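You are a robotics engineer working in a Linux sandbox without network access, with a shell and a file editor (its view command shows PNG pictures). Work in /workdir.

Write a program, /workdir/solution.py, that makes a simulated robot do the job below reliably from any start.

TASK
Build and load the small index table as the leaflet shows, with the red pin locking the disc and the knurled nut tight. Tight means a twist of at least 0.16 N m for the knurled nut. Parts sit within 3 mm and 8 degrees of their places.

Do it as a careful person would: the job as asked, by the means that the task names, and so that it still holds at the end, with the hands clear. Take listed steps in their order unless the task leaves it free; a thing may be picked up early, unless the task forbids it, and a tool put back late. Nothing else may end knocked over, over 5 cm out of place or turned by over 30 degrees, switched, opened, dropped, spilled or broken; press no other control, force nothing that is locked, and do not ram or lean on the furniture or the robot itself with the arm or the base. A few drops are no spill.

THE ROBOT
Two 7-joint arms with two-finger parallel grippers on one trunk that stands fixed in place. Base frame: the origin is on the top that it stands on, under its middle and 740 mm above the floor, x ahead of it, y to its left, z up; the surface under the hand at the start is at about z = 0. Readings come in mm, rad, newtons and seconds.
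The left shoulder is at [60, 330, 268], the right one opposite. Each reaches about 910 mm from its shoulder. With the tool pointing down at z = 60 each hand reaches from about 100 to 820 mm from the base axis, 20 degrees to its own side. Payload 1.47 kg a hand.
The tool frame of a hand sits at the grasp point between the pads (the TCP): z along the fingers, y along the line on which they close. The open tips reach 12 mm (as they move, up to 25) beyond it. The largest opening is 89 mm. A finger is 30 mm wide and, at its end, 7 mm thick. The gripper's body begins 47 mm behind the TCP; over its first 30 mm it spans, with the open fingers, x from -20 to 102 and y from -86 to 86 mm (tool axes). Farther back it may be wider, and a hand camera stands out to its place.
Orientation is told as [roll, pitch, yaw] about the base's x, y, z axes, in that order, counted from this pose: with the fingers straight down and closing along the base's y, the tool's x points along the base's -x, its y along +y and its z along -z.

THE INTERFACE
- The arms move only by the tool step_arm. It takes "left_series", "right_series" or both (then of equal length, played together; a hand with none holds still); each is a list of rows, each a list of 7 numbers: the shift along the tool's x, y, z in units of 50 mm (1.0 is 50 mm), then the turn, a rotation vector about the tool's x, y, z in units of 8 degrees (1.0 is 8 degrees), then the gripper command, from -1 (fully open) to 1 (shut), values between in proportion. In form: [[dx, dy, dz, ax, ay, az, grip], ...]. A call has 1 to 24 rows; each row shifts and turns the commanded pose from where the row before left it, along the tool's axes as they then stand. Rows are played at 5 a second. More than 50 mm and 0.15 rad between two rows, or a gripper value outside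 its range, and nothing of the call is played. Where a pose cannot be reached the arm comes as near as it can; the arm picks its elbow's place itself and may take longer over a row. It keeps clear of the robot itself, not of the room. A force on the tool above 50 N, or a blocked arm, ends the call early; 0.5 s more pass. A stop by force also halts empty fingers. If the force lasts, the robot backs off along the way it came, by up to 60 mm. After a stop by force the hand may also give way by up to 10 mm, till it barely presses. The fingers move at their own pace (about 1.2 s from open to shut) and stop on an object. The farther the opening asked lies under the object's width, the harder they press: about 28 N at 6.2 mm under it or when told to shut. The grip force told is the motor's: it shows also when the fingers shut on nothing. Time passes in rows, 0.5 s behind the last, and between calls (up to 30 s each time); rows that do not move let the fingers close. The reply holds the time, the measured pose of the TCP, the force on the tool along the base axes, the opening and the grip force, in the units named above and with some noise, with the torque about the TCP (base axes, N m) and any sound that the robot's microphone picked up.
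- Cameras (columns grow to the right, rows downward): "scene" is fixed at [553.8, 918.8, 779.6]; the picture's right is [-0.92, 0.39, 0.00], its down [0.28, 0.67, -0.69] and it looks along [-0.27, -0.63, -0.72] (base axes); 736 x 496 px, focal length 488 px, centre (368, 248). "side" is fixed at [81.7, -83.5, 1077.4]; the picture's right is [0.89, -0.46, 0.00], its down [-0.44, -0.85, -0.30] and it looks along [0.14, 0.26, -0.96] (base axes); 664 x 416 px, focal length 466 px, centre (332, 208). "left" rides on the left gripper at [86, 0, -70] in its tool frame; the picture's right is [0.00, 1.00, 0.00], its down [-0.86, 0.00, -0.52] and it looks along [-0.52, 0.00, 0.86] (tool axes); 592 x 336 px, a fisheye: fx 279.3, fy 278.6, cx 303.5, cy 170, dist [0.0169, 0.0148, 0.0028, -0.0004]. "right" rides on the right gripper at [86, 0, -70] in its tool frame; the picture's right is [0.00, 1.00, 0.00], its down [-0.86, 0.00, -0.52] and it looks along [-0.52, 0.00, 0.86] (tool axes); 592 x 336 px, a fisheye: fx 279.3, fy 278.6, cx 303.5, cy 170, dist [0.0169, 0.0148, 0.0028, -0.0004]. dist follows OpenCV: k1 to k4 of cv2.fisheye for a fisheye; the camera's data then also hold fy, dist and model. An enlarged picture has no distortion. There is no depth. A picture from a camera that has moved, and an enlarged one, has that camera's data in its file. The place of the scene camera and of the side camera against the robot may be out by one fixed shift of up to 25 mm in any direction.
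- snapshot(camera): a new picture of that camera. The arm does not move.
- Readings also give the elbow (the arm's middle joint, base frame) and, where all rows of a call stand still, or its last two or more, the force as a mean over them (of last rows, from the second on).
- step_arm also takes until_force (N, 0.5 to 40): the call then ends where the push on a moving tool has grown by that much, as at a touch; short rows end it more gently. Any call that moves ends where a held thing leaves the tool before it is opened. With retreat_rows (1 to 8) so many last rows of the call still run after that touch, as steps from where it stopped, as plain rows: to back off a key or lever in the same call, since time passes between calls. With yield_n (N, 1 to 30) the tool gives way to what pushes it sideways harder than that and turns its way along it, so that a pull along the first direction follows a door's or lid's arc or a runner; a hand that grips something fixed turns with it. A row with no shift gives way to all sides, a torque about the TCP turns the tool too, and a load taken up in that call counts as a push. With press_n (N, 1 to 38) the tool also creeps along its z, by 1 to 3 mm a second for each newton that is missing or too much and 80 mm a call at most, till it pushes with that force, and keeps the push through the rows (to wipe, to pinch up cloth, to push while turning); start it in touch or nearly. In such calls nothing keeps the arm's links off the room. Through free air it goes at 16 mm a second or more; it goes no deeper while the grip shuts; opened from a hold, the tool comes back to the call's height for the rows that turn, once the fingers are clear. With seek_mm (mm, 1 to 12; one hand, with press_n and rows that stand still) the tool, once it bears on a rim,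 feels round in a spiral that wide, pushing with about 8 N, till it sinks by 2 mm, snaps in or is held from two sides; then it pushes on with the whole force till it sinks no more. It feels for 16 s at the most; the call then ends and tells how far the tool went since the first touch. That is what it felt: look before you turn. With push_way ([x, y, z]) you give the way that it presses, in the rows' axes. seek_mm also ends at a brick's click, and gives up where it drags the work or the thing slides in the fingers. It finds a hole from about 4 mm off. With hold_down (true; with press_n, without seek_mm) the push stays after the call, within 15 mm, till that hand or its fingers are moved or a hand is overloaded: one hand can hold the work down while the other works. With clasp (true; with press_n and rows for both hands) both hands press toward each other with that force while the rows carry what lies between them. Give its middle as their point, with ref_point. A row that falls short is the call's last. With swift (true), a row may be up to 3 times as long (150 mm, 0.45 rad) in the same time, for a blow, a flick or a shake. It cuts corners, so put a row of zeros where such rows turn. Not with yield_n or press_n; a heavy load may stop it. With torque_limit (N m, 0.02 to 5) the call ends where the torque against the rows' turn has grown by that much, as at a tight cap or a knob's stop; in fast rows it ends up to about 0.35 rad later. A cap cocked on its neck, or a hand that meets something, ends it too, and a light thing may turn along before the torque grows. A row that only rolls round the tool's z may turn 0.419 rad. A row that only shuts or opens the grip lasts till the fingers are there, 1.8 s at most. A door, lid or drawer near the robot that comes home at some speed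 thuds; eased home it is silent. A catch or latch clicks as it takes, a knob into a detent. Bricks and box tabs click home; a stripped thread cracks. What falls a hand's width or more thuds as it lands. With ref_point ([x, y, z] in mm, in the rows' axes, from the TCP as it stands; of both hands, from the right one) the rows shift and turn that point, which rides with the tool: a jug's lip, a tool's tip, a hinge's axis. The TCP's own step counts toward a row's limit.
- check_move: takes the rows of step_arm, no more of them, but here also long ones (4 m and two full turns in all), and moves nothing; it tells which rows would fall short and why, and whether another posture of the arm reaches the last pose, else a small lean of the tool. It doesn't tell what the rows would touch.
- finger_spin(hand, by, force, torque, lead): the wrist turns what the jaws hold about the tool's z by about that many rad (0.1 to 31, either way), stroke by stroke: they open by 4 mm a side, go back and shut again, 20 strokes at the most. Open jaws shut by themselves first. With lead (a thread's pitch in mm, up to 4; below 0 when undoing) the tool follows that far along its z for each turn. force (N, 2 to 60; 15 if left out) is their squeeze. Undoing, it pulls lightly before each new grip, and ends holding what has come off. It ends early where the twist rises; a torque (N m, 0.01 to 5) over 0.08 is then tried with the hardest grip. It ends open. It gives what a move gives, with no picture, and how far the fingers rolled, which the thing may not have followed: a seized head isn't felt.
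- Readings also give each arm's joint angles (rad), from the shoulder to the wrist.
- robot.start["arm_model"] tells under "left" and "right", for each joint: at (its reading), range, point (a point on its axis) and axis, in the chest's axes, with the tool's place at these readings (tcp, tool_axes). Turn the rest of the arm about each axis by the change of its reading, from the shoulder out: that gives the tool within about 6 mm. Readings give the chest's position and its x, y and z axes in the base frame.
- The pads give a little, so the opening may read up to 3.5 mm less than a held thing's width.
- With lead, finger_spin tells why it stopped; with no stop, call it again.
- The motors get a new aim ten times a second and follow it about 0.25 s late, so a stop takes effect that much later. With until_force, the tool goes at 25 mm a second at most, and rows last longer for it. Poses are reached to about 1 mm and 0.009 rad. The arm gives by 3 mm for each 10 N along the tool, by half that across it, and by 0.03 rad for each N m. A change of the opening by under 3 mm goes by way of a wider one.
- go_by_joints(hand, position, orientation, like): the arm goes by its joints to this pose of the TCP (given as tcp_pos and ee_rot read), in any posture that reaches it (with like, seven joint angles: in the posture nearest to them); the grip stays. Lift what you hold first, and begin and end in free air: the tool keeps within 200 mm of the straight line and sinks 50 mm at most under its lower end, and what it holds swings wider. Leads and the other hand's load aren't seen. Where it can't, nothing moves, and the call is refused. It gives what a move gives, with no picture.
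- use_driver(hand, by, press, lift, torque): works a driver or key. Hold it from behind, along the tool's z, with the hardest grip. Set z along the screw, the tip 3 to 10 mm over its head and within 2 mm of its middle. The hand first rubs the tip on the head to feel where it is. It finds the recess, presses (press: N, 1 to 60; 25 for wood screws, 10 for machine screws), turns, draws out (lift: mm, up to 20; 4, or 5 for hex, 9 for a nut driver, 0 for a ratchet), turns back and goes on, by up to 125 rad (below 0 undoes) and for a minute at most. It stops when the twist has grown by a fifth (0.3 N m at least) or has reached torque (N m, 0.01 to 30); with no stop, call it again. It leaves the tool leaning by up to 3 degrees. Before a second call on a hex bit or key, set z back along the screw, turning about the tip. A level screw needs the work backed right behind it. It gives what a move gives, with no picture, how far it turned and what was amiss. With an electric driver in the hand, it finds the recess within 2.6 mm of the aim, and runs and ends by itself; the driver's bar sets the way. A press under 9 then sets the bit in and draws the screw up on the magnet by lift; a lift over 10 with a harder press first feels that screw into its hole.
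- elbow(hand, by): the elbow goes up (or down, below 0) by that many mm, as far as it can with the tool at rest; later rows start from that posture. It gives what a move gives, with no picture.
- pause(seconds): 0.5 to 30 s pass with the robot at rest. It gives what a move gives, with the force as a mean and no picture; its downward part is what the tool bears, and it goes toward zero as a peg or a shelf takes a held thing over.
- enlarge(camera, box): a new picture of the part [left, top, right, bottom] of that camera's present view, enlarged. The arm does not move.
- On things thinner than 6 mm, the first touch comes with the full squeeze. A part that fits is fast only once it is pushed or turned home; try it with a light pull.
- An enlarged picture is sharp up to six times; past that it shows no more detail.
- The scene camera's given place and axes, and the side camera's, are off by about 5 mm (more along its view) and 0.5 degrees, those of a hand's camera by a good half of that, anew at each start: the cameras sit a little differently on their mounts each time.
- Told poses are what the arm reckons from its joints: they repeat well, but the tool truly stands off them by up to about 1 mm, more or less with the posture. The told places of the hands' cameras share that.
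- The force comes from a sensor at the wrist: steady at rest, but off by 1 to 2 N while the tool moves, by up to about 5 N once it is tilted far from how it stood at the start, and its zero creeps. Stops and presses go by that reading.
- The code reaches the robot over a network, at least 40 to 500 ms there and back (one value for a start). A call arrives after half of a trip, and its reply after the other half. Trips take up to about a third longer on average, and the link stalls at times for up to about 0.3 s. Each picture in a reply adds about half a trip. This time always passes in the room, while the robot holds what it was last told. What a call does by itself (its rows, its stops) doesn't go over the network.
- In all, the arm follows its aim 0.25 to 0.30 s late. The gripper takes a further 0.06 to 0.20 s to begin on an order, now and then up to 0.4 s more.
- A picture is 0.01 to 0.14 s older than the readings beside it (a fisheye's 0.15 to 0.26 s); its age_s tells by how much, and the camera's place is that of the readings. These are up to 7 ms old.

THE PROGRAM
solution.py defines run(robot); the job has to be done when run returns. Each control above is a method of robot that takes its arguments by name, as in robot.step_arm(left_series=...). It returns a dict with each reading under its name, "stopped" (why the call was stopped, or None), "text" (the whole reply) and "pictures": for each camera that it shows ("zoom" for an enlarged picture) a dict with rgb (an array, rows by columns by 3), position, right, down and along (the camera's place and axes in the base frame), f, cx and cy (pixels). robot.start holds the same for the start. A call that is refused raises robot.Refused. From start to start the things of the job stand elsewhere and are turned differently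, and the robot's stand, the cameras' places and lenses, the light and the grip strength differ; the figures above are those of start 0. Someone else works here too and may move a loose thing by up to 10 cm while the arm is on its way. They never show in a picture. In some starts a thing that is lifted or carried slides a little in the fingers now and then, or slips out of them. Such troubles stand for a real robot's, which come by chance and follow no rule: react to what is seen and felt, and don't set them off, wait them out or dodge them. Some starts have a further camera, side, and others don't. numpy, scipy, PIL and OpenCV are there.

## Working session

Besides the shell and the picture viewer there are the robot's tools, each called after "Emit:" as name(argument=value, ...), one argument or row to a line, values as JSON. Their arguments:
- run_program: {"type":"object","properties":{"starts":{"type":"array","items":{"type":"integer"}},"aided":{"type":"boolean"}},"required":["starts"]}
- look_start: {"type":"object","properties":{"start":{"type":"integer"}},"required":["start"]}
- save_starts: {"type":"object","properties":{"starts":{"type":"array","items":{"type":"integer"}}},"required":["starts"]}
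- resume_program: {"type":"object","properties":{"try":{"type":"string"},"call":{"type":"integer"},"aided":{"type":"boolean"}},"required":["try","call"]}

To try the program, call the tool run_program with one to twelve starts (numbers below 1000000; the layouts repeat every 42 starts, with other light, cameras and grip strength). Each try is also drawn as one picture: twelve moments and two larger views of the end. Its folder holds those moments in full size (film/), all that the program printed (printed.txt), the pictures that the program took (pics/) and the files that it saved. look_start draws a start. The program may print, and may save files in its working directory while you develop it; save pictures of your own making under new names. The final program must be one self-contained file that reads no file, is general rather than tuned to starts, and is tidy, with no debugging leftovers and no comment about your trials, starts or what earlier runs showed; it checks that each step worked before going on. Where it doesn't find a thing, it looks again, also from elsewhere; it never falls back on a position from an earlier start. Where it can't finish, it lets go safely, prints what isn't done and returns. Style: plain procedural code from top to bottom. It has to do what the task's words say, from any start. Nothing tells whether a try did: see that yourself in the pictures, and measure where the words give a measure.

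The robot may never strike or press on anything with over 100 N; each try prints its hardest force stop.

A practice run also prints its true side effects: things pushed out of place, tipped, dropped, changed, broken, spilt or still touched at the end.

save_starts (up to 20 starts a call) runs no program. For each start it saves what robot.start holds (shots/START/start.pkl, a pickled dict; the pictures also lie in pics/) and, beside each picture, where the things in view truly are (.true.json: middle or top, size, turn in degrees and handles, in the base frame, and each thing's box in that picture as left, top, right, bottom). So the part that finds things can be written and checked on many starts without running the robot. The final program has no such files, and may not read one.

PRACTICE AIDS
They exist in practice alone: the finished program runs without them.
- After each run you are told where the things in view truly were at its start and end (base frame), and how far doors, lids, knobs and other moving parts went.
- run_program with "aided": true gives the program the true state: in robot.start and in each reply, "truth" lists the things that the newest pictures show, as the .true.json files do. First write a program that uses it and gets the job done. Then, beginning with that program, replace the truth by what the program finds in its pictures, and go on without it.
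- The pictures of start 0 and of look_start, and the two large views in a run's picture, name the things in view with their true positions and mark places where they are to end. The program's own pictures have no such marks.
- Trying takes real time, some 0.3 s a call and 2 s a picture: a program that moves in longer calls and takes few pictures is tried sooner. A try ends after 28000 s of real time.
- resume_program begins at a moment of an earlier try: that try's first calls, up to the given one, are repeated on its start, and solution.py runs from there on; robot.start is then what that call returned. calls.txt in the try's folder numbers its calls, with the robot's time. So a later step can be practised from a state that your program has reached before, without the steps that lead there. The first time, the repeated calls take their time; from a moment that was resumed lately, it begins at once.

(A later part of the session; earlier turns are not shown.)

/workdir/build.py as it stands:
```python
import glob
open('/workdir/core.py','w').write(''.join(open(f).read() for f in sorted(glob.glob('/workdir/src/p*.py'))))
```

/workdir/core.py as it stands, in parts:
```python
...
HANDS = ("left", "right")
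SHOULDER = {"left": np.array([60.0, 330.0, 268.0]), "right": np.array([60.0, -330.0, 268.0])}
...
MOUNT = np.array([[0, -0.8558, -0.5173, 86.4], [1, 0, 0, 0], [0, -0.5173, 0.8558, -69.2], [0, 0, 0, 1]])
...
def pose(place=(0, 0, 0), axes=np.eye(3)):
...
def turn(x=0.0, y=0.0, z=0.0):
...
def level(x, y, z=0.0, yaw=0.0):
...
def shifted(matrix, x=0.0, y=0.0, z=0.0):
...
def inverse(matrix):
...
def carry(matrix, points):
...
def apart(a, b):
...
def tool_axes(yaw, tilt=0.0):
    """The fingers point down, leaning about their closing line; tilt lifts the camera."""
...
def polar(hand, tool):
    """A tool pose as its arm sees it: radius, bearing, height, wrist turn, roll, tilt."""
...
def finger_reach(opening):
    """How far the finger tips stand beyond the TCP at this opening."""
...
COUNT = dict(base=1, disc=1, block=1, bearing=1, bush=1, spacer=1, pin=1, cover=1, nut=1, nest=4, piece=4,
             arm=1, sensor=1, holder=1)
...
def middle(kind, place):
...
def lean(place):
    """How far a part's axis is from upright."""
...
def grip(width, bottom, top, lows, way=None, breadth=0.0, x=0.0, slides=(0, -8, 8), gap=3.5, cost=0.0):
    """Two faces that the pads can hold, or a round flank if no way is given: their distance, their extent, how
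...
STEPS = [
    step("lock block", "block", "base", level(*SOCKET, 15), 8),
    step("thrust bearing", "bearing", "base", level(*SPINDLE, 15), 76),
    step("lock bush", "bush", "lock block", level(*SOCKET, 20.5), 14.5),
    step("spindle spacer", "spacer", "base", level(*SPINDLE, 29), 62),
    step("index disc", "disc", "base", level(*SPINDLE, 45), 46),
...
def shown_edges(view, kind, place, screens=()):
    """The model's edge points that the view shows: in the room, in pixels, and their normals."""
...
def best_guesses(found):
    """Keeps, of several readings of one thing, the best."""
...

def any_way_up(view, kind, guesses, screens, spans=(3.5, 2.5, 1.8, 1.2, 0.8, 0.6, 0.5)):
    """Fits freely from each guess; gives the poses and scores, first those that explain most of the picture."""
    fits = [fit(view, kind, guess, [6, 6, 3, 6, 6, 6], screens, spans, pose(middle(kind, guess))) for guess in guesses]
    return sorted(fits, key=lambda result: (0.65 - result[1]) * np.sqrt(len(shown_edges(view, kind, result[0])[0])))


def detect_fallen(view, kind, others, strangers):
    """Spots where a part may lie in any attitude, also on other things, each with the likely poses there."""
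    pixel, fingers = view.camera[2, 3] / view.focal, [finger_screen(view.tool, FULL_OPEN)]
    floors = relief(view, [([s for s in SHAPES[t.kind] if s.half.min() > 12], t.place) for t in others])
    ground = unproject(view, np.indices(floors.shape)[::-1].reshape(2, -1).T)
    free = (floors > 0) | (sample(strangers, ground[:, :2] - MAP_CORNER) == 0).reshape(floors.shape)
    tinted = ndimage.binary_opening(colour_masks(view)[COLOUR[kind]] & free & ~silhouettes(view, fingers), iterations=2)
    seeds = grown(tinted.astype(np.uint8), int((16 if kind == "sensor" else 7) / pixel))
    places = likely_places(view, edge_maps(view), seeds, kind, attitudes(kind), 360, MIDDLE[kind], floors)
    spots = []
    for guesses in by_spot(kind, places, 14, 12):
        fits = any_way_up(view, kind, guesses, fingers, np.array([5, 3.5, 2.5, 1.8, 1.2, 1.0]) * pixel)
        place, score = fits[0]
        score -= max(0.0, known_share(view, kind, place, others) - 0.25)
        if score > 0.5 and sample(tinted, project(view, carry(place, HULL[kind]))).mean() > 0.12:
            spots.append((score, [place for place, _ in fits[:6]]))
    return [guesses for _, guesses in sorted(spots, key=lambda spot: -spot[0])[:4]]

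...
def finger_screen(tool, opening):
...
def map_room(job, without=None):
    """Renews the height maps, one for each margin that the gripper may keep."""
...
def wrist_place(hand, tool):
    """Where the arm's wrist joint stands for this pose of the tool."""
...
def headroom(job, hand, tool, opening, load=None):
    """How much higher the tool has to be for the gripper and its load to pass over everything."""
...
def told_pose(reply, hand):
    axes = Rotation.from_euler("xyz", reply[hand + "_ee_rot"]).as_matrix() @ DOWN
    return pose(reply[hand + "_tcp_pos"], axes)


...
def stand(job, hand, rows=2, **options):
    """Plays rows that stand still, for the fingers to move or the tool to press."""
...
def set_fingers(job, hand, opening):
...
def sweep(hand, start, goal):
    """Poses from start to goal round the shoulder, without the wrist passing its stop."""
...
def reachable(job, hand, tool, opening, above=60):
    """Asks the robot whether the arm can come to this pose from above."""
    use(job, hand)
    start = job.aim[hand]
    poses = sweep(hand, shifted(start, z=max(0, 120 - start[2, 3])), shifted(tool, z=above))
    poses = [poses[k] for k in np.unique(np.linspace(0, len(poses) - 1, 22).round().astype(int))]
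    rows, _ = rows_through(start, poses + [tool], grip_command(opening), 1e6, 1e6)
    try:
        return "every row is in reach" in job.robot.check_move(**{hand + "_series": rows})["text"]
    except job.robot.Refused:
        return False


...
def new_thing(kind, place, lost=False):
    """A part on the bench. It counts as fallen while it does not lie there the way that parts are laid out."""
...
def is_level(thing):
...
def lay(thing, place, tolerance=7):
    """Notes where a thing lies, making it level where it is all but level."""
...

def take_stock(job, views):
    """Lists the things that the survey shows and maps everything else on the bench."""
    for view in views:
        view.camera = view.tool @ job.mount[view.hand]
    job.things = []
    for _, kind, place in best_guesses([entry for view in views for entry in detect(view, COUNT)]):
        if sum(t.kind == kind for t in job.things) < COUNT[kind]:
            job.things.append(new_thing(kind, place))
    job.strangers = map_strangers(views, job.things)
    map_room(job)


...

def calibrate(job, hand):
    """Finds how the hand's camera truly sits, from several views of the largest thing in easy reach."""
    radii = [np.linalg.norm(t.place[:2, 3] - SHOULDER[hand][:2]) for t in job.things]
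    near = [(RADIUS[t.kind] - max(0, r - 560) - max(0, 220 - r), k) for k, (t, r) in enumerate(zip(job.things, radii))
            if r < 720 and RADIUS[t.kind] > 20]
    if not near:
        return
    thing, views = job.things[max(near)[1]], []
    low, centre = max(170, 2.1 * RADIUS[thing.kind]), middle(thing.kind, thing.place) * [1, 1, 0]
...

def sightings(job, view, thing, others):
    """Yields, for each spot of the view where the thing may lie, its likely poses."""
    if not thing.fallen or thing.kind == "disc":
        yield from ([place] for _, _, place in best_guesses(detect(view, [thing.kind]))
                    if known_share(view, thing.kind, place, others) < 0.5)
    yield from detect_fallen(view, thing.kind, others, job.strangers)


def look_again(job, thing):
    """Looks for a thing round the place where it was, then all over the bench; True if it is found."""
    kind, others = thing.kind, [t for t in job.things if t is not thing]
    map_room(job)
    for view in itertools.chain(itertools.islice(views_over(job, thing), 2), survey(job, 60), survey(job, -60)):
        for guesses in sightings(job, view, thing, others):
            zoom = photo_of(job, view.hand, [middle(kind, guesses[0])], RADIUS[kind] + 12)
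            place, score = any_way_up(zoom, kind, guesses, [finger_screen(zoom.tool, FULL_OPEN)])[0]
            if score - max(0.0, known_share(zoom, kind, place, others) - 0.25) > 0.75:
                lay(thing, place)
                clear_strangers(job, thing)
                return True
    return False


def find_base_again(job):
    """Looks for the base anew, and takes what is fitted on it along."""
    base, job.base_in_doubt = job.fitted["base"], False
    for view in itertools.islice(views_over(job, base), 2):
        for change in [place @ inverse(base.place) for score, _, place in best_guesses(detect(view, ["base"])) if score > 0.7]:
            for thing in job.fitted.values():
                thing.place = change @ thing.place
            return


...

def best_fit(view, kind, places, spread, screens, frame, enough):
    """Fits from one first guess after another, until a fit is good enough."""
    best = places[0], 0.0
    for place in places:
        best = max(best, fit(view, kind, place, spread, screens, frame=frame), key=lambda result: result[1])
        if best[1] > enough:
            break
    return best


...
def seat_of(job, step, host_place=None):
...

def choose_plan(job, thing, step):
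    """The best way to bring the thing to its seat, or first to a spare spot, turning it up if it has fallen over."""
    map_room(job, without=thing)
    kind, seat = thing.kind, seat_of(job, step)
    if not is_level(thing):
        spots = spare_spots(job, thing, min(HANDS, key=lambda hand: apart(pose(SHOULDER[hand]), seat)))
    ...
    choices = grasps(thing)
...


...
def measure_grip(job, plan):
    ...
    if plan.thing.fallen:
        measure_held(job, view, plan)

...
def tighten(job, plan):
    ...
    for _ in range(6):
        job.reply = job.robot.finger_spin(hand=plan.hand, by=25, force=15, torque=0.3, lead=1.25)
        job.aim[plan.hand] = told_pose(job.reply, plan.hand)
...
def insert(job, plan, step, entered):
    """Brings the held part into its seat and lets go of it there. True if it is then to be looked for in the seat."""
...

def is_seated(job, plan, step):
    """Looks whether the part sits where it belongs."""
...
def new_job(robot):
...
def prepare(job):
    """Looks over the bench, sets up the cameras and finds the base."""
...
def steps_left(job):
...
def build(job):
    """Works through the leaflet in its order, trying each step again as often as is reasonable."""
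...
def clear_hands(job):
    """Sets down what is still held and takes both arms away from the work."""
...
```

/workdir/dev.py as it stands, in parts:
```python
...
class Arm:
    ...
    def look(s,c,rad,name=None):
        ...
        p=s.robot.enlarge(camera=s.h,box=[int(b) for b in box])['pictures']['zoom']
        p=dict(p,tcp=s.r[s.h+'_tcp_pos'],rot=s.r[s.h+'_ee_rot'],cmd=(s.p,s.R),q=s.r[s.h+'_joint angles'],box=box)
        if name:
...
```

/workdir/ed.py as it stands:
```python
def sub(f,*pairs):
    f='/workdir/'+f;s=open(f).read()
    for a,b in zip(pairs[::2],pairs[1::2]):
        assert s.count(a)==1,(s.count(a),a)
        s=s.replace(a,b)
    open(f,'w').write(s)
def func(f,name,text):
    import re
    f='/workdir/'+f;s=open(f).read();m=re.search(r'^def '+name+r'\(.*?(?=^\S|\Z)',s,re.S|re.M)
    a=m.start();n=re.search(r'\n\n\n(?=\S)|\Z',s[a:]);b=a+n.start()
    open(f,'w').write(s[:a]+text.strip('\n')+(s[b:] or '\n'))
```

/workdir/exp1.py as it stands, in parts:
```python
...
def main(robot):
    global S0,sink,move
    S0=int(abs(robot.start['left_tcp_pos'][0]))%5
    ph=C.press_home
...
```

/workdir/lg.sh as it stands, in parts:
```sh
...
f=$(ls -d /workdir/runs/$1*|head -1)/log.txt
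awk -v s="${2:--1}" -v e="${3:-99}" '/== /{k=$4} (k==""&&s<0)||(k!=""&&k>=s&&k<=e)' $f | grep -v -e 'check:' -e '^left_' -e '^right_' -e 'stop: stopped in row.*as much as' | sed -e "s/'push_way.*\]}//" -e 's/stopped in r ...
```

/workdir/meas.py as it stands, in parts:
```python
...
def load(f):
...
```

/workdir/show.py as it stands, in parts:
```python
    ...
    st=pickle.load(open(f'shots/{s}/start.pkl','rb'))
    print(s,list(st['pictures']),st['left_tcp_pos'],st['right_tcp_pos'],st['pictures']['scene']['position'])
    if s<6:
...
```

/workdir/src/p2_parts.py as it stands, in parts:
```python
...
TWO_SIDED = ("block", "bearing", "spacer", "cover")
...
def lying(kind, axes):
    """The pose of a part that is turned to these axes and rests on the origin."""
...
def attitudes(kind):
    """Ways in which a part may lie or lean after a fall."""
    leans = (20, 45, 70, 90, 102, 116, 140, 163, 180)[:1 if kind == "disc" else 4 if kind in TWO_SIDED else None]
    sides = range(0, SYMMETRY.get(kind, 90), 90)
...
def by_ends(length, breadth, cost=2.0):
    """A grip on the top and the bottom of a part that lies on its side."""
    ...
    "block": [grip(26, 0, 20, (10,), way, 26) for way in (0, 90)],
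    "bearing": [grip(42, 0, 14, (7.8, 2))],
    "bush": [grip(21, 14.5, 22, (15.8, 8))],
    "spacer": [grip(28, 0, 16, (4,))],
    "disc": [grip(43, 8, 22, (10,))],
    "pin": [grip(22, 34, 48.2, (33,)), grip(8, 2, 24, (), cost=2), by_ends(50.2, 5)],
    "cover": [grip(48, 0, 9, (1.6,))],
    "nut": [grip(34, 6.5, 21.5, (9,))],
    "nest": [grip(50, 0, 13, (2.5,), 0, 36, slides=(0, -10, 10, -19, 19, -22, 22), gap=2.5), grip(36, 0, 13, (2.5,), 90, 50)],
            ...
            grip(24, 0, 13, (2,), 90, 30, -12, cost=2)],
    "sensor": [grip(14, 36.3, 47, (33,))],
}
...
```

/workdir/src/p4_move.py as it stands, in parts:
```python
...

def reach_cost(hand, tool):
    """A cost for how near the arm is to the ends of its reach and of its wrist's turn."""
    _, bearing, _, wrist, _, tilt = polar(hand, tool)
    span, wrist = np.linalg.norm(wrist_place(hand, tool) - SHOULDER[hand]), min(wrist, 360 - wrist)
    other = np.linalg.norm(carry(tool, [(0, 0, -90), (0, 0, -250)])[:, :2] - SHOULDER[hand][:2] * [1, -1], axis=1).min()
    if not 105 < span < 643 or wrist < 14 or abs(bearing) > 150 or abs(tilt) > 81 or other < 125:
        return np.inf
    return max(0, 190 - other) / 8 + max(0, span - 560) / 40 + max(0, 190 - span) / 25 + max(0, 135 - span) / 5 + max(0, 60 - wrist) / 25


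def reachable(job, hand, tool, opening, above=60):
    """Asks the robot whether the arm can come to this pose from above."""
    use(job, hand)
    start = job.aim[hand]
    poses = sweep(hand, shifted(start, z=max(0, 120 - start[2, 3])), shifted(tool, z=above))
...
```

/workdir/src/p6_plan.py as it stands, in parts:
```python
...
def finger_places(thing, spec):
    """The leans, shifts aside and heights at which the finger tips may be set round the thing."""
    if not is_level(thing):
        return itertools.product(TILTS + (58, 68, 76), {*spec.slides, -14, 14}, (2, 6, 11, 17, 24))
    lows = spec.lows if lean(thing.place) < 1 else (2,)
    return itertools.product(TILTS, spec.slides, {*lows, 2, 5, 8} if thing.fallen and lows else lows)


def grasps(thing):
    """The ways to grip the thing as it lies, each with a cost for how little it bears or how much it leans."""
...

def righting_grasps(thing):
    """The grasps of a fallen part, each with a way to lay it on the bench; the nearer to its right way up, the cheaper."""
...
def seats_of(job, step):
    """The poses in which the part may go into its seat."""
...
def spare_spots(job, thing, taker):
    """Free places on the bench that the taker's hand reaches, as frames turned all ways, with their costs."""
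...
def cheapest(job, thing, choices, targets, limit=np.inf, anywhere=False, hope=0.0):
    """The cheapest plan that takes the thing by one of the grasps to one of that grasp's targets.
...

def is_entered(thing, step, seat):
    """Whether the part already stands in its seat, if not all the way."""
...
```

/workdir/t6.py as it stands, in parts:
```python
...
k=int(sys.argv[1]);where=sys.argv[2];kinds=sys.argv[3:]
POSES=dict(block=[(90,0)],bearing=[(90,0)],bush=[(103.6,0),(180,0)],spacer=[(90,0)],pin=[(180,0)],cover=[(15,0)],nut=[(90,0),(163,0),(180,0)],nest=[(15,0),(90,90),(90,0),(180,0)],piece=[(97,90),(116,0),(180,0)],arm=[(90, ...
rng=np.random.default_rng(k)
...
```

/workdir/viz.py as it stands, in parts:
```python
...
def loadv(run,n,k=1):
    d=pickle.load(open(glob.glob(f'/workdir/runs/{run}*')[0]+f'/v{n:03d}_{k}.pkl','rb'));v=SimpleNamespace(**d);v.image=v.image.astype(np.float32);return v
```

```bash
cd /workdir && cat > devrun.py <<'EOF'
"""dev wrapper: logs, overlays and state snapshots round core.py"""
import sys,pickle,time,os,glob,traceback,builtins
sys.path.insert(0,'/workdir')
import core as C, numpy as np, cv2
np.set_printoptions(precision=2,suppress=True,linewidth=200)
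S=dict(n=0,pic=0,t=0,t0=time.time(),step='prep')
def log(*a):
    with open('log.txt','a') as f: builtins.print(f"[{S['n']} {S['t']:.0f}s]",*a,file=f)
class Proxy:
    def __init__(s,r): s.r=r;s.start=r.start;s.Refused=r.Refused
    def __getattr__(s,name):
        f=getattr(s.r,name)
        def g(**k):
            S['n']+=1
            try: r=f(**k)
            except s.Refused as e: log('REFUSED',name,str(e)[:200]);raise
            S['t']=r.get('time_s',S['t']) or S['t']
            if name=='check_move':
                if 'every row' not in r['text']: log('  check:',r['text'][:110].replace('\n',' '))
            elif name=='finger_spin' or 'seek_mm' in k or 'press_n' in k: log(' ',name,str(r['stopped']).split('):')[-1].split(';')[0],'|',' '.join(l.split('tool went')[-1] for l in r['text'].split('\n') if not l.startswith(('left_','right_','chest','time_s','stopped','left joints','right joints')))[:200],r[k.get('hand','left' if 'left_series' in k else 'right')+'_tcp_pos'])
            elif r.get('stopped') or 'heard' in r['text'].lower() or 'sound' in r['text'].lower():
                h='left' if 'left_series' in k else 'right';log('  stop:',str(r['stopped']).split(';')[0].replace('the force on the tool changed by as much as was asked','as much as')[:90],np.array(r[h+'_force']),'w',r[h+'_width'],' '.join(l for l in r['text'].split('\n') if 'ound' in l or 'heard' in l)[:100])
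            return r
        return g
def overlay(v,kind,P,screens,text,colour=(255,0,255),keep=True):
    if not hasattr(v,'ov'): v.ov=np.clip(v.image,0,255).astype(np.uint8);S['pic']+=1;v.name=f"v{S['pic']:03d}";v.nt=0;cv2.putText(v.ov,f"{v.name} {S['step']}",(4,585),0,.6,(255,255,255),1,cv2.LINE_AA)
    for p in C.shown_edges(v,kind,P,screens)[1]: cv2.circle(v.ov,tuple(int(round(x*16)) for x in np.clip(p,-1e4,1e4)),18,colour,-1,cv2.LINE_AA,4)
    v.nt+=1;cv2.putText(v.ov,text,(4,22*v.nt),0,.7,(255,255,0),2,cv2.LINE_AA);cv2.imwrite(v.name+'.jpg',v.ov[...,::-1])
    if keep: pickle.dump({k:(x.round().astype(np.uint8) if k=='image' else x) for k,x in vars(v).items() if k!='ov'}|dict(kind=kind,place=P,screens=screens,things=[(t.kind,t.place,t.seat is not None) for t in S['job'].things]),open(f'{v.name}_{v.nt}.pkl','wb'))
    return v.name
def wrap(name,after):
    f=getattr(C,name)
    def g(*a,**k):
        r=f(*a,**k);after(r,*a,**k);return r
    setattr(C,name,g)
def diff(A,B,kind,F=np.eye(3)):
    return F.T@(C.middle(kind,A)-C.middle(kind,B)),C.Rotation.from_matrix(F.T@A[:3,:3]@B[:3,:3].T@F).as_rotvec(degrees=True)
def caller(n=2): return sys._getframe(n+1).f_code.co_name
def where(kind,P): return f"{C.middle(kind,P).round(1)} lean {C.lean(P):.0f}"
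def install():
    C.print=lambda *a:(log('PRINT',*a))
    def bf(r,v,kind,places,spread,screens,frame,enough):
        if caller()=='measure_held': return
        log(' ',caller(),overlay(v,kind,r[0],screens,f'{kind} {r[1]:.2f}'),kind,f'{r[1]:.2f}',*diff(r[0],places[0],kind))
    wrap('best_fit',bf)
    def aw(r,v,kind,guesses,screens,*a):
        if caller()=='detect_fallen': return
        log(' ',caller(),overlay(v,kind,r[0][0],screens,f'{kind} {r[0][1]:.2f} lean {C.lean(r[0][0]):.0f}'),kind,f'{r[0][1]:.2f}',where(kind,r[0][0]))
    wrap('any_way_up',aw)
    def df(r,v,kind,others,strangers):
        name=overlay(v,kind,C.level(0,0,-9000),(),f'wide {kind}')
        for g in r: overlay(v,kind,g[0],(),where(kind,g[0]),keep=False)
        log('  wide',name,[where(kind,g[0]) for g in r])
    wrap('detect_fallen',df)
    mh=C.measure_held
    def held(job,v,plan):
        H=plan.held;s=mh(job,v,plan);k=plan.thing.kind
        log('  held',overlay(v,k,v.tool@plan.held,[C.finger_screen(v.tool,plan.width)],f'held {s:.2f}'),f'{s:.2f}',*diff(plan.held,H,k),'w',job.reply[plan.hand+'_width']);return s
    C.measure_held=held
    mg=C.measure_grip
    def grp(job,plan):
        H=plan.held;mg(job,plan);log('  grip',*diff(plan.held,H,plan.thing.kind),'w',job.reply[plan.hand+'_width'])
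    C.measure_grip=grp
    def cp(p,job,t,step):
        log(' plan',t.kind,C.middle(t.kind,t.place).round(),f'lean {C.lean(t.place):.0f}'*(t.fallen),'NONE' if p is None else f"{p.hand} relay={p.relay} w={p.width} pick {C.polar(p.hand,p.pick.tool)[[0,1,3,5]].round()} c={p.pick.cost:.1f} drop {C.polar(p.hand,p.drop.tool)[[0,1,3,5]].round()} c={p.drop.cost:.1f} price={p.price:.1f} held={p.held[[0,2],3].round(1)}"+(f' to {where(t.kind,p.target)}' if p.relay else ''))
        if p is None: snapshot(job,f'noplan{S["n"]}',t)
    wrap('choose_plan',cp)
    wrap('sink',lambda r,job,h,tool,extra=0,**k:log(f'  sink to {extra} left {r:.1f} xy',(C.told_pose(job.reply,h)-tool)[:2,3],'F',np.array(job.reply[h+'_force'])))
    wrap('move',lambda r,job,h,poses,*a,**k:None if r or k else log('  MOVE SHORT',h,C.polar(h,poses[-1]).round(),C.polar(h,job.aim[h]).round(),np.array(job.reply[h+'_joint angles']),job.reply['stopped']))
    wrap('calibrate',lambda r,job,h:log('cal',h,(job.mount[h]-C.MOUNT)[:3,3],C.Rotation.from_matrix(C.MOUNT[:3,:3].T@job.mount[h][:3,:3]).as_rotvec(degrees=True)))
    def ts(r,job,views):
        log('stock',' '.join(f'{t.kind}({t.place[0,3]:.0f},{t.place[1,3]:.0f})' for t in job.things if t.seat is None),'MISSING',[k for k,c in C.COUNT.items() if sum(t.kind==k for t in job.things)<c])
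        pickle.dump([C.SimpleNamespace(**{**vars(v),'image':v.image.round().astype(np.uint8)}) for v in views],open(f"survey{S['n']}.pkl",'wb'))
    wrap('take_stock',ts)
    def det(r,v,kinds):
        if caller() in('sightings','find_base_again'):
            log('  wide',overlay(v,'bush',C.level(0,0,-900),(),str(kinds)),[(round(s,2),k,P[:3,3].round()) for s,k,P in C.best_guesses(r)])
    wrap('detect',det)
    for n in('take','insert','is_seated','look_again'): wrap(n,lambda r,*a,n=n,**k:None if r else log(' FAIL',n))
    at=C.attempt
    def attempt(job,st):
        k=[s.name for s in C.STEPS].index(st.name);S['step']=st.name;S['tries']=S.get('tries',0)+1
        log(f'== {k} {st.name}');snapshot(job,f'state{k}_{S["n"]}')
        return k<S['upto'] and at(job,st)
    C.attempt=attempt
def snapshot(job,name,extra=None):
    pickle.dump((C.SimpleNamespace(**{a:b for a,b in vars(job).items() if a not in('robot','heights')}),extra,S['n']),open(name+'.pkl','wb'))
def inject(kinds,rng,over=0.6):
    """practice of the recovery only: lets the part go somewhere on its way"""
    tr=C.travel;left=list(kinds)
    def travel(job,hand,goal,load=None):
        if job.held and job.held.kind in left and load is not None and caller(1)=='look_at' and not job.held.fallen:
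            left.remove(job.held.kind)
            P=C.sweep(hand,job.aim[hand],goal);b=job.fitted['base'].place[:2,3]
            d=np.array([np.linalg.norm(p[:2,3]-b) for p in P]);near=np.nonzero(d<115)[0]
            k=rng.choice(near) if len(near) and rng.random()<over else rng.integers(len(P))
            floor=max(p[2,3]+C.headroom(job,hand,p,job.opening[hand],load) for p in P[max(0,k-1):k+2])
            tr(job,hand,C.shifted(P[k],z=max(0,floor-P[k][2,3])),load)
            w=job.opening[hand];C.set_fingers(job,hand,min(88,w+9));job.opening[hand],job.grip[hand]=w,1.0;C.stand(job,hand,3)
            log('INJECTED drop',job.held.kind,job.aim[hand][:3,3].round(),'base',b.round())
        return tr(job,hand,goal,load)
    C.travel=travel
def main(robot,resume=None,upto=99,drops=None):
    install();robot=Proxy(robot);S['upto']=upto
    rng=np.random.default_rng(int(abs(robot.start['left_tcp_pos'][0]*1000+robot.start['right_tcp_pos'][1]*10)))
    if drops: inject(drops(rng) if callable(drops) else drops,rng)
    try:
        if resume:
            job,_,S['n']=pickle.load(open(resume,'rb'));job.robot=robot;C.map_room(job);S['job']=job
        else: job=S['job']=C.new_job(robot);C.prepare(job)
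        C.build(job);C.clear_hands(job)
    except Exception: log(traceback.format_exc());print(traceback.format_exc()[-100:])
    done=len(C.STEPS)-len(C.steps_left(job))
    print('done',done,'tries',S.get('tries'),'real',round(time.time()-S['t0']));log('END done',done)
EOF
cat > solution.py <<'EOF'
import sys
sys.path.insert(0,'/workdir')
import devrun
def run(robot): devrun.main(robot)
EOF
cat > t3.py <<'EOF'
from viz import *
import core,time,sys
np.set_printoptions(precision=1,suppress=True,linewidth=200)
core.reachable=lambda *a,**k:True
for k in map(int,sys.argv[1:]):
    T,st=pickle.load(open(f'pics/room{k}.pkl','rb'));T0=time.time()
    job=SimpleNamespace(things=[new_thing(t.kind,t.place) for t in T],strangers=st,fitted={},mishaps=[],hand='left')
    b=[t for t in job.things if t.kind=='base'][0];b.seat=np.eye(4);job.fitted['base']=b;out=f'{k}:'
    for s in STEPS:
        t=[t for t in job.things if t.kind==s.kind and t.seat is None][0];seat=seat_of(job,s)
        for n in range(4):
            t0=time.time();p=choose_plan(job,t,s)
            if p is None: out+=f' {s.name} NONE;'
            elif p.relay or p.price>7: out+=f" {s.kind} {'relay '*p.relay}${p.price:.0f} {time.time()-t0:.0f}s;"
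            if p: job.hand=p.hand
            if p and p.relay: lay(t,p.target,13);t.relays+=1
            else: break
        t.place=seat;t.seat=s.seat;job.fitted[s.name]=t
    print(out,'time',round(time.time()-T0),flush=True)
EOF
python3 build.py; ls pics/room*; export OMP_NUM_THREADS=1; (python3 t3.py 0 1 3 4 5 & python3 t3.py 7 9 10 12 15 17; wait)
```

```text
pics/room0.pkl
pics/room1.pkl
pics/room10.pkl
pics/room12.pkl
pics/room15.pkl
pics/room17.pkl
pics/room3.pkl
pics/room4.pkl
pics/room5.pkl
pics/room7.pkl
pics/room9.pkl
pics/rooms.png
0: bush $8 1s; nest $10 0s; nest $7 0s; time 3/workdir/core.py:1210: UserWarning: Gimbal lock detected. Setting third angle to zero since it is not possible to uniquely determine all angles.
  cost = reach_cost(hand, tool)
Traceback (most recent call last):
  File "/workdir/t3.py", line 14, in <module>
    elif p.relay or p.price>7: out+=f" {s.kind} {'relay '*p.relay}${p.price:.0f} {time.time()-t0:.0f}s;"
                                                 ~~~~~~~~^~~~~~~~
TypeError: can't multiply sequence by non-int of type 'numpy.bool'
/workdir/core.py:1210: UserWarning: Gimbal lock detected. Setting third angle to zero since it is not possible to uniquely determine all angles.
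  cost = reach_cost(hand, tool)
Traceback (most recent call last):
  File "/workdir/t3.py", line 14, in <module>
    elif p.relay or p.price>7: out+=f" {s.kind} {'relay '*p.relay}${p.price:.0f} {time.time()-t0:.0f}s;"
                                                 ~~~~~~~~^~~~~~~~
TypeError: can't multiply sequence by non-int of type 'numpy.bool'
```

```bash
cd /workdir && python3 - <<'EOF'
from ed import *
func('src/p4_move.py','reach_cost','''
def reach_cost(hand, tool):
    """A cost for how near the arm is to the ends of its reach and of its wrist's turn."""
    if abs(tool[2, 1]) > 0.35:
        return np.inf
    _, bearing, _, wrist, _, tilt = polar(hand, tool)
    span, wrist = np.linalg.norm(wrist_place(hand, tool) - SHOULDER[hand]), min(wrist, 360 - wrist)
    body = carry(tool, [(0, 0, -90), (0, 0, -250)])
    other = np.linalg.norm(body[:, :2] - SHOULDER[hand][:2] * [1, -1], axis=1).min()
    if not 105 < span < 643 or wrist < 14 or abs(bearing) > 150 or abs(tilt) > 81 or other < 125:
        return np.inf
    shortfalls = np.array([190 - other, span - 560, 190 - span, 135 - span, 60 - wrist])
    return float((np.maximum(shortfalls, 0) / [8, 40, 25, 5, 25]).sum())
''')
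sub('t3.py',"'relay '*p.relay","'relay '*bool(p.relay)")
sub('devrun.py',"*(t.fallen)","*bool(t.fallen)")
EOF
python3 build.py; export OMP_NUM_THREADS=1; (python3 t3.py 0 1 3 4 5 & python3 t3.py 7 9 10 12 15 17; wait)
```

```text
7: bush $10 1s; pin relay $10 0s; nest $9 0s; time 4
0: bush $8 1s; nest $10 0s; nest $7 0s; time 4
9: pin relay $10 0s; piece $9 0s; time 4
1: pin $7 1s; nut relay $6 0s; nest $10 1s; time 4
10: time 3
3: pin relay $3 1s; nest $11 0s; time 4
4: time 3
12: block relay $7 0s; nest $12 1s; time 4
15: nest $14 0s; nest $8 0s; time 3
5: bush $8 1s; pin relay $2 1s; nest $11 0s; nest $11 0s; arm $9 0s; time 5Traceback (most recent call last):
  File "/workdir/t3.py", line 10, in <module>
    t=[t for t in job.things if t.kind==s.kind and t.seat is None][0];seat=seat_of(job,s)
      ~~~~~~~~~~~~~~~~~~~~~~~~~~~~~~~~~~~~~~~~~~~~~~~~~~~~~~~~~~~~^^^
IndexError: list index out of range
```

```bash
cd /workdir && python3 - <<'EOF'
from ed import *
sub('src/p2_parts.py','''    "bush": [grip(21, 14.5, 22, (15.8, 8))],''','''    "bush": [grip(21, 14.5, 22, (15.8, 8)), grip(14, 0, 14.5, ()), by_ends(22, 10)],''',
'''    "sensor": [grip(14, 36.3, 47, (33,))],''','''    "sensor": [grip(14, 36.3, 47, (33,)), grip(12, 24, 36.3, (), cost=3)],''',
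'''    "spacer": [grip(28, 0, 16, (4,))],''','''    "spacer": [grip(28, 0, 16, (4,)), by_ends(16, 24)],''',
'''    "nut": [grip(34, 6.5, 21.5, (9,))],''','''    "nut": [grip(34, 6.5, 21.5, (9,)), by_ends(21.5, 15)],''',
'''    "bearing": [grip(42, 0, 14, (7.8, 2))],''','''    "bearing": [grip(42, 0, 14, (7.8, 2)), by_ends(14, 36)],''',
'''    "cover": [grip(48, 0, 9, (1.6,))],''','''    "cover": [grip(48, 0, 9, (1.6,)), by_ends(9, 42)],''',
'''    leans = (20, 45, 70, 90,''','''    leans = (20, 45, 75, 90,''')
func('src/p6_plan.py','righting_grasps','''
def laying_grasps(thing, choices, goals):
    """Those of the grasps by which the part can be laid on the bench at one of these leans, each with that pose."""
    tilts = np.arange(-34, 78, 2)
    tools = np.array([tool_axes(0, tilt) for tilt in tilts])
    found = []
    for grasp, goal in itertools.product(choices, goals):
        axes = tools @ grasp.held[:3, :3]
        off = abs(np.degrees(np.arccos(np.clip(axes[:, 2, 2], -1, 1))) - goal)
        costs = np.where(off < 11, off / 4 + abs(tilts) / 60, np.inf)
        rest = lying(thing.kind, axes[costs.argmin()])
        tips = carry(rest @ inverse(grasp.held), [(x, 0, finger_reach(grasp.width)) for x in (-15, 15)])
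        fall = max(0.0, 1 - tips[:, 2].min())
        if costs.min() < np.inf and fall < 4:
            cost = grasp.cost + costs.min() + fall
            found.append(SimpleNamespace(**{**vars(grasp), "cost": cost, "rest": shifted(rest, z=fall)}))
    return found
''')
sub('src/p6_plan.py','''def is_entered(''','''def righting_plan(job, thing, choices, seat):
    """A plan that lays a fallen part on a spare spot: the right way up, else on its side, else as it lies."""
    spots = spare_spots(job, thing, min(HANDS, key=lambda hand: apart(pose(SHOULDER[hand]), seat)))
    right = [0, 180] if thing.kind in TWO_SIDED else [90] if thing.kind in ("pin", "sensor") else [0]
    for goals in (right, [90], [lean(thing.place)]):
        plan = cheapest(job, thing, laying_grasps(thing, choices, goals),
                        lambda grasp: [(spot @ grasp.rest, cost) for spot, cost in spots], hope=5)
        if plan:
            return plan
    return None


def is_entered(''','''    if not is_level(thing):
        spots = spare_spots(job, thing, min(HANDS, key=lambda hand: apart(pose(SHOULDER[hand]), seat)))
        return cheapest(job, thing, righting_grasps(thing), lambda g: [(s @ g.rest, cost) for s, cost in spots], hope=5)
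    seats = [(place, 0) for place in seats_of(job, step)]
    choices = grasps(thing)
''','''    seats, choices = [(place, 0) for place in seats_of(job, step)], grasps(thing)
    if not is_level(thing):
        direct = kind == "sensor" and cheapest(job, thing, choices, lambda _: seats)
        return direct or righting_plan(job, thing, choices, seat)
''')
sub('t6.py','bush=[(103.6,0),(180,0)]','bush=[(76.4,0),(180,0)]','sensor=[(95,0)]','sensor=[(95,0),(80,0)]')
EOF
python3 build.py; export OMP_NUM_THREADS=1; (timeout 550 python3 t6.py 4 bench > pics/a.txt 2>&1 & timeout 550 python3 t6.py 3 on > pics/b.txt 2>&1; wait); cat pics/a.txt pics/b.txt
```

```text
block 90/0 z0: [r w26 58>-32 lean 0 $5 0s] [l w26 0>0 lean 0 $0 0s]
bearing 90/0 z0: [l w42 -22>68 lean 180 $7 0s] [l w42 0>0 lean 0 $3 1s]
bush 76.4/0 z0: [r w21 -12>64 lean 0 $9 1s] [l w21 0>0 lean 0 $2 0s]
bush 180/0 z0: [r w14 -22>68 lean 90 $10 1s] [r w21 -12>76 lean 2 $8 0s] [r w21 0>0 lean 0 $2 0s]
spacer 90/0 z0: [l w28 68>-22 lean 0 $7 0s] [l w28 0>0 lean 0 $0 0s]
pin 180/0 z0: [r w8 -12>76 lean 92 $17 1s] [l w22 -22>68 lean 0 $3 0s]
cover 15/0 z0: [l w48 12>-2 lean 1 $4 1s] [l w48 0>0 lean 0 $1 0s]
nut 90/0 z0: [l w34 58>-32 lean 0 $5 0s] [l w34 0>0 lean 0 $0 0s]
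nut 163/0 z0: [l w34 -32>72 lean 91 $7 1s] [l w34 -32>58 lean 1 $4 0s] [l w34 0>0 lean 0 $0 0s]
nut 180/0 z0: [l w34 -22>68 lean 90 $7 1s] [l w34 -32>58 lean 0 $3 0s] [l w34 0>0 lean 0 $0 0s]
nest 15/0 z0: [l w36 12>-2 lean 1 $4 0s] [l w50 0>0 lean 0 $0 0s]
nest 90/90 z0: [l w50 0>0 lean 90 $5 1s] [l w50 68>-22 lean 0 $4 0s] [l w50 0>0 lean 0 $0 0s]
nest 90/0 z0: [l w36 68>-22 lean 0 $4 0s] [l w50 0>0 lean 0 $0 0s]
nest 180/0 z0: [l w50 -22>68 lean 90 $4 0s] [l w50 68>-22 lean 0 $4 0s] [l w50 0>0 lean 0 $0 0s]
piece 97/90 z0: [r w12 -12>76 lean 9 $22 0s] [r w16 0>0 lean 0 $0 0s]
piece 116/0 z0: [r w19.4 32>58 lean 90 $6 0s] [l w16 68>-22 lean 0 $4 0s] [l w12 0>0 lean 0 $0 0s]
piece 180/0 z0: [l w25.4 58>-32 lean 90 $3 0s] [l w25.4 -12>76 lean 2 $12 0s] [l w12 0>0 lean 0 $0 0s]
arm 90/90 z0: [l w24 76>-14 lean 0 $11 0s] [l w24 0>0 lean 0 $0 0s]
arm 168/0 z0: [r w24 0>76 lean 92 $7 0s] [l w24 12>10 lean 90 $3 0s] [l w24 58>-32 lean 0 $3 0s] [l w24 0>0 lean 0 $0 0s]
arm 90/0 z0: [r w24 0>0 lean 90 $5 1s] [r w24 -12>76 lean 2 $6 0s] [r w24 0>0 lean 0 $0 0s]
sensor 95/0 z0: [l w14 22>-73 lean 0 $6 0s]
sensor 80/0 z0: [l w14 -22>58 lean 0 $4 0s]
block 90/0 z15: [l w26 -12>76 lean 2 $8 0s] [r w26 0>0 lean 0 $2 0s]
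bearing 90/0 z15: [l w42 -12>76 lean 2 $10 0s] [r w42 0>0 lean 0 $3 1s]
bush 76.4/0 z15: [l w21 0>76 lean 0 $7 0s] [r w21 0>0 lean 0 $3 0s]
bush 180/0 z15: [l w14 -22>68 lean 90 $8 1s] [l w21 58>-32 lean 0 $6 1s] [r w21 0>0 lean 0 $2 1s]
spacer 90/0 z15: [l w16 -12>0 lean 90 $5 1s] [l w28 -12>76 lean 178 $11 0s] [r w28 0>0 lean 0 $1 0s]
pin 180/0 z62: [l w22 -12>76 lean 92 $9 1s] [l w22 45>-45 lean 0 $7 0s]
cover 15/0 z15: [l w48 -12>2 lean 1 $4 1s] [l w48 0>0 lean 0 $1 0s]
nut 90/0 z62: [l w34 -22>68 lean 0 $6 0s] [r w34 0>0 lean 0 $1 0s]
nut 163/0 z62: [l w34 -12>60 lean 91 $4 1s] [l w34 -32>58 lean 1 $5 0s] [l w34 0>0 lean 0 $0 0s]
nut 180/0 z62: [l w34 -22>68 lean 90 $5 1s] [l w34 58>-32 lean 0 $4 0s] [r w34 0>0 lean 0 $1 0s]
nest 15/0 z62: [l w36 -22>-6 lean 1 $5 0s] [r w50 0>0 lean 0 $1 0s]
nest 90/90 z62: [l w50 45>-34 lean 11 $11 0s] [l w50 0>0 lean 0 $0 0s]
nest 90/0 z53: [r w36 68>-22 lean 0 $5 0s] [r w50 0>0 lean 0 $0 0s]
nest 180/0 z62: [r w36 76>-14 lean 90 $5 0s] [r w36 68>-22 lean 0 $4 0s] [r w50 0>0 lean 0 $1 0s]
piece 97/90 z66: [l w12 76>-20 lean 1 $5 0s] [l w12 0>0 lean 0 $0 0s]
piece 116/0 z53: [l w19.4 -32>76 lean 8 $28 0s] [l w12 0>0 lean 0 $0 0s]
piece 180/0 z15: [l w25.4 76>-14 lean 90 $5 0s] [l w12 -22>68 lean 0 $5 0s] [l w12 0>0 lean 0 $0 0s]
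arm 90/90 z68: [l w24 -32>58 lean 0 $8 0s] [l w24 0>0 lean 0 $1 0s]
arm 168/0 z98: [r w24 -32>46 lean 90 $4 0s] [r w24 -12>76 lean 2 $6 0s] [r w24 0>0 lean 0 $0 0s]
arm 90/0 z15: NONE (2s)
sensor 95/0 z15: NONE (1s)
sensor 80/0 z53: NONE (4s)
```

```bash
cd /workdir && cat > solution.py <<'EOF'
import sys,os
sys.path.insert(0,'/workdir')
import devrun
def run(robot):
    s=int(os.getcwd().split('start')[-1])
    devrun.main(robot,upto=4,drops={0:['block','bush'],1:['bearing','spacer']}[s])
EOF
```

```text
(no output)
```

Emit:
run_program(
  starts=[0,1],
)

```text
start 0: the program ran to its end; ended at 608 s after 306 calls; force stops 0; side effects: none; picture: runs/017_start0/film.png
truly, at the start (base frame, mm): index table base middle [305.0, 205.0, 66.0], turned -90.0 degrees; thrust bearing middle [182.0, 396.0, 7.0], turned -13.0 degrees; spindle spacer middle [193.0, 538.0, 8.0], turned 15.0 degrees; lock block middle [432.0, 362.0, 10.0], turned 153.0 degrees; lock bush middle [170.0, 251.0, 11.0], turned -140.0 degrees; index disc middle [402.0, 498.0, 11.0], turned 99.0 degrees; hub cover middle [356.0, 669.0, 5.0], turned -11.0 degrees; nest block middle [85.0, 99.0, 7.0], turned 67.0 degrees; test piece middle [122.0, -22.0, 11.0], turned 121.0 degrees; nest block middle [313.0, -6.0, 7.0], turned 152.0 degrees; test piece middle [395.0, -22.0, 11.0], turned 70.0 degrees; nest block middle [474.0, 203.0, 7.0], turned 131.0 degrees; test piece middle [394.0, -150.0, 11.0], turned -62.0 degrees; nest block middle [117.0, 179.0, 7.0], turned 9.0 degrees; test piece middle [230.0, -55.0, 11.0], turned 59.0 degrees; sensor arm middle [479.0, 105.0, 13.0], turned 116.0 degrees
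truly, at the end (base frame, mm): index table base middle [305.0, 205.0, 66.0], turned -90.0 degrees; thrust bearing middle [182.0, 396.0, 7.0], turned -13.0 degrees; spindle spacer middle [193.0, 538.0, 8.0], turned 15.0 degrees; lock block middle [406.0, 283.0, 10.0], turned 155.0 degrees; lock bush middle [170.0, 251.0, 11.0], turned -140.0 degrees; index disc middle [402.0, 498.0, 11.0], turned 99.0 degrees; hub cover middle [356.0, 669.0, 5.0], turned -11.0 degrees; nest block middle [85.0, 99.0, 7.0], turned 67.0 degrees; test piece middle [122.0, -22.0, 11.0], turned 121.0 degrees; nest block middle [313.0, -6.0, 7.0], turned 152.0 degrees; test piece middle [395.0, -22.0, 11.0], turned 70.0 degrees; nest block middle [474.0, 203.0, 7.0], turned 131.0 degrees; test piece middle [394.0, -150.0, 11.0], turned -62.0 degrees; nest block middle [117.0, 179.0, 7.0], turned 9.0 degrees; test piece middle [230.0, -55.0, 11.0], turned 59.0 degrees; sensor arm middle [479.0, 105.0, 13.0], turned 116.0 degrees
done 0 tries 20 real 763

start 1: the program ran to its end; ended at 942 s after 433 calls; force stops 0; side effects: ct network tipped; ct input tipped; ct input was pushed out of place; ct network was pushed out of place; picture: runs/017_start1/film.png
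truly, at the start (base frame, mm): index table base middle [219.0, 79.0, 66.0], turned -92.0 degrees; thrust bearing middle [174.0, 395.0, 7.0], turned -28.0 degrees; spindle spacer middle [66.0, 475.0, 8.0], turned 103.0 degrees; lock block middle [320.0, 582.0, 10.0], turned -141.0 degrees; lock bush middle [247.0, 613.0, 11.0], turned 129.0 degrees; index disc middle [385.0, 366.0, 11.0], turned -86.0 degrees; hub cover middle [427.0, 526.0, 5.0], turned 152.0 degrees; nest block middle [281.0, -103.0, 7.0], turned 149.0 degrees; test piece middle [355.0, 245.0, 11.0], turned 89.0 degrees; nest block middle [467.0, -101.0, 7.0], turned -169.0 degrees; test piece middle [375.0, -75.0, 11.0], turned -31.0 degrees; nest block middle [379.0, 109.0, 7.0], turned -32.0 degrees; test piece middle [394.0, -177.0, 11.0], turned 101.0 degrees; nest block middle [447.0, 33.0, 7.0], turned 88.0 degrees; test piece middle [352.0, 19.0, 11.0], turned 149.0 degrees; sensor arm middle [549.0, -124.0, 13.0], turned -42.0 degrees
truly, at the end (base frame, mm): index table base middle [219.0, 79.0, 66.0], turned -92.0 degrees; thrust bearing middle [219.0, 100.0, 22.0], turned -89.0 degrees; spindle spacer middle [300.0, 271.0, 8.0], turned 80.0 degrees; lock block middle [168.0, 51.0, 25.0], turned 88.0 degrees; lock bush middle [168.0, 50.0, 32.0], turned 142.0 degrees; index disc middle [385.0, 366.0, 11.0], turned -86.0 degrees; hub cover middle [427.0, 526.0, 5.0], turned 152.0 degrees; nest block middle [281.0, -103.0, 7.0], turned 149.0 degrees; test piece middle [355.0, 245.0, 11.0], turned 89.0 degrees; nest block middle [467.0, -101.0, 7.0], turned -169.0 degrees; test piece middle [375.0, -75.0, 11.0], turned -31.0 degrees; nest block middle [379.0, 109.0, 7.0], turned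 -32.0 degrees; test piece middle [394.0, -177.0, 11.0], turned 101.0 degrees; nest block middle [447.0, 33.0, 7.0], turned 88.0 degrees; test piece middle [352.0, 19.0, 11.0], turned 149.0 degrees; sensor arm middle [549.0, -124.0, 13.0], turned -42.0 degrees
done 3 tries 25 real 1043
```

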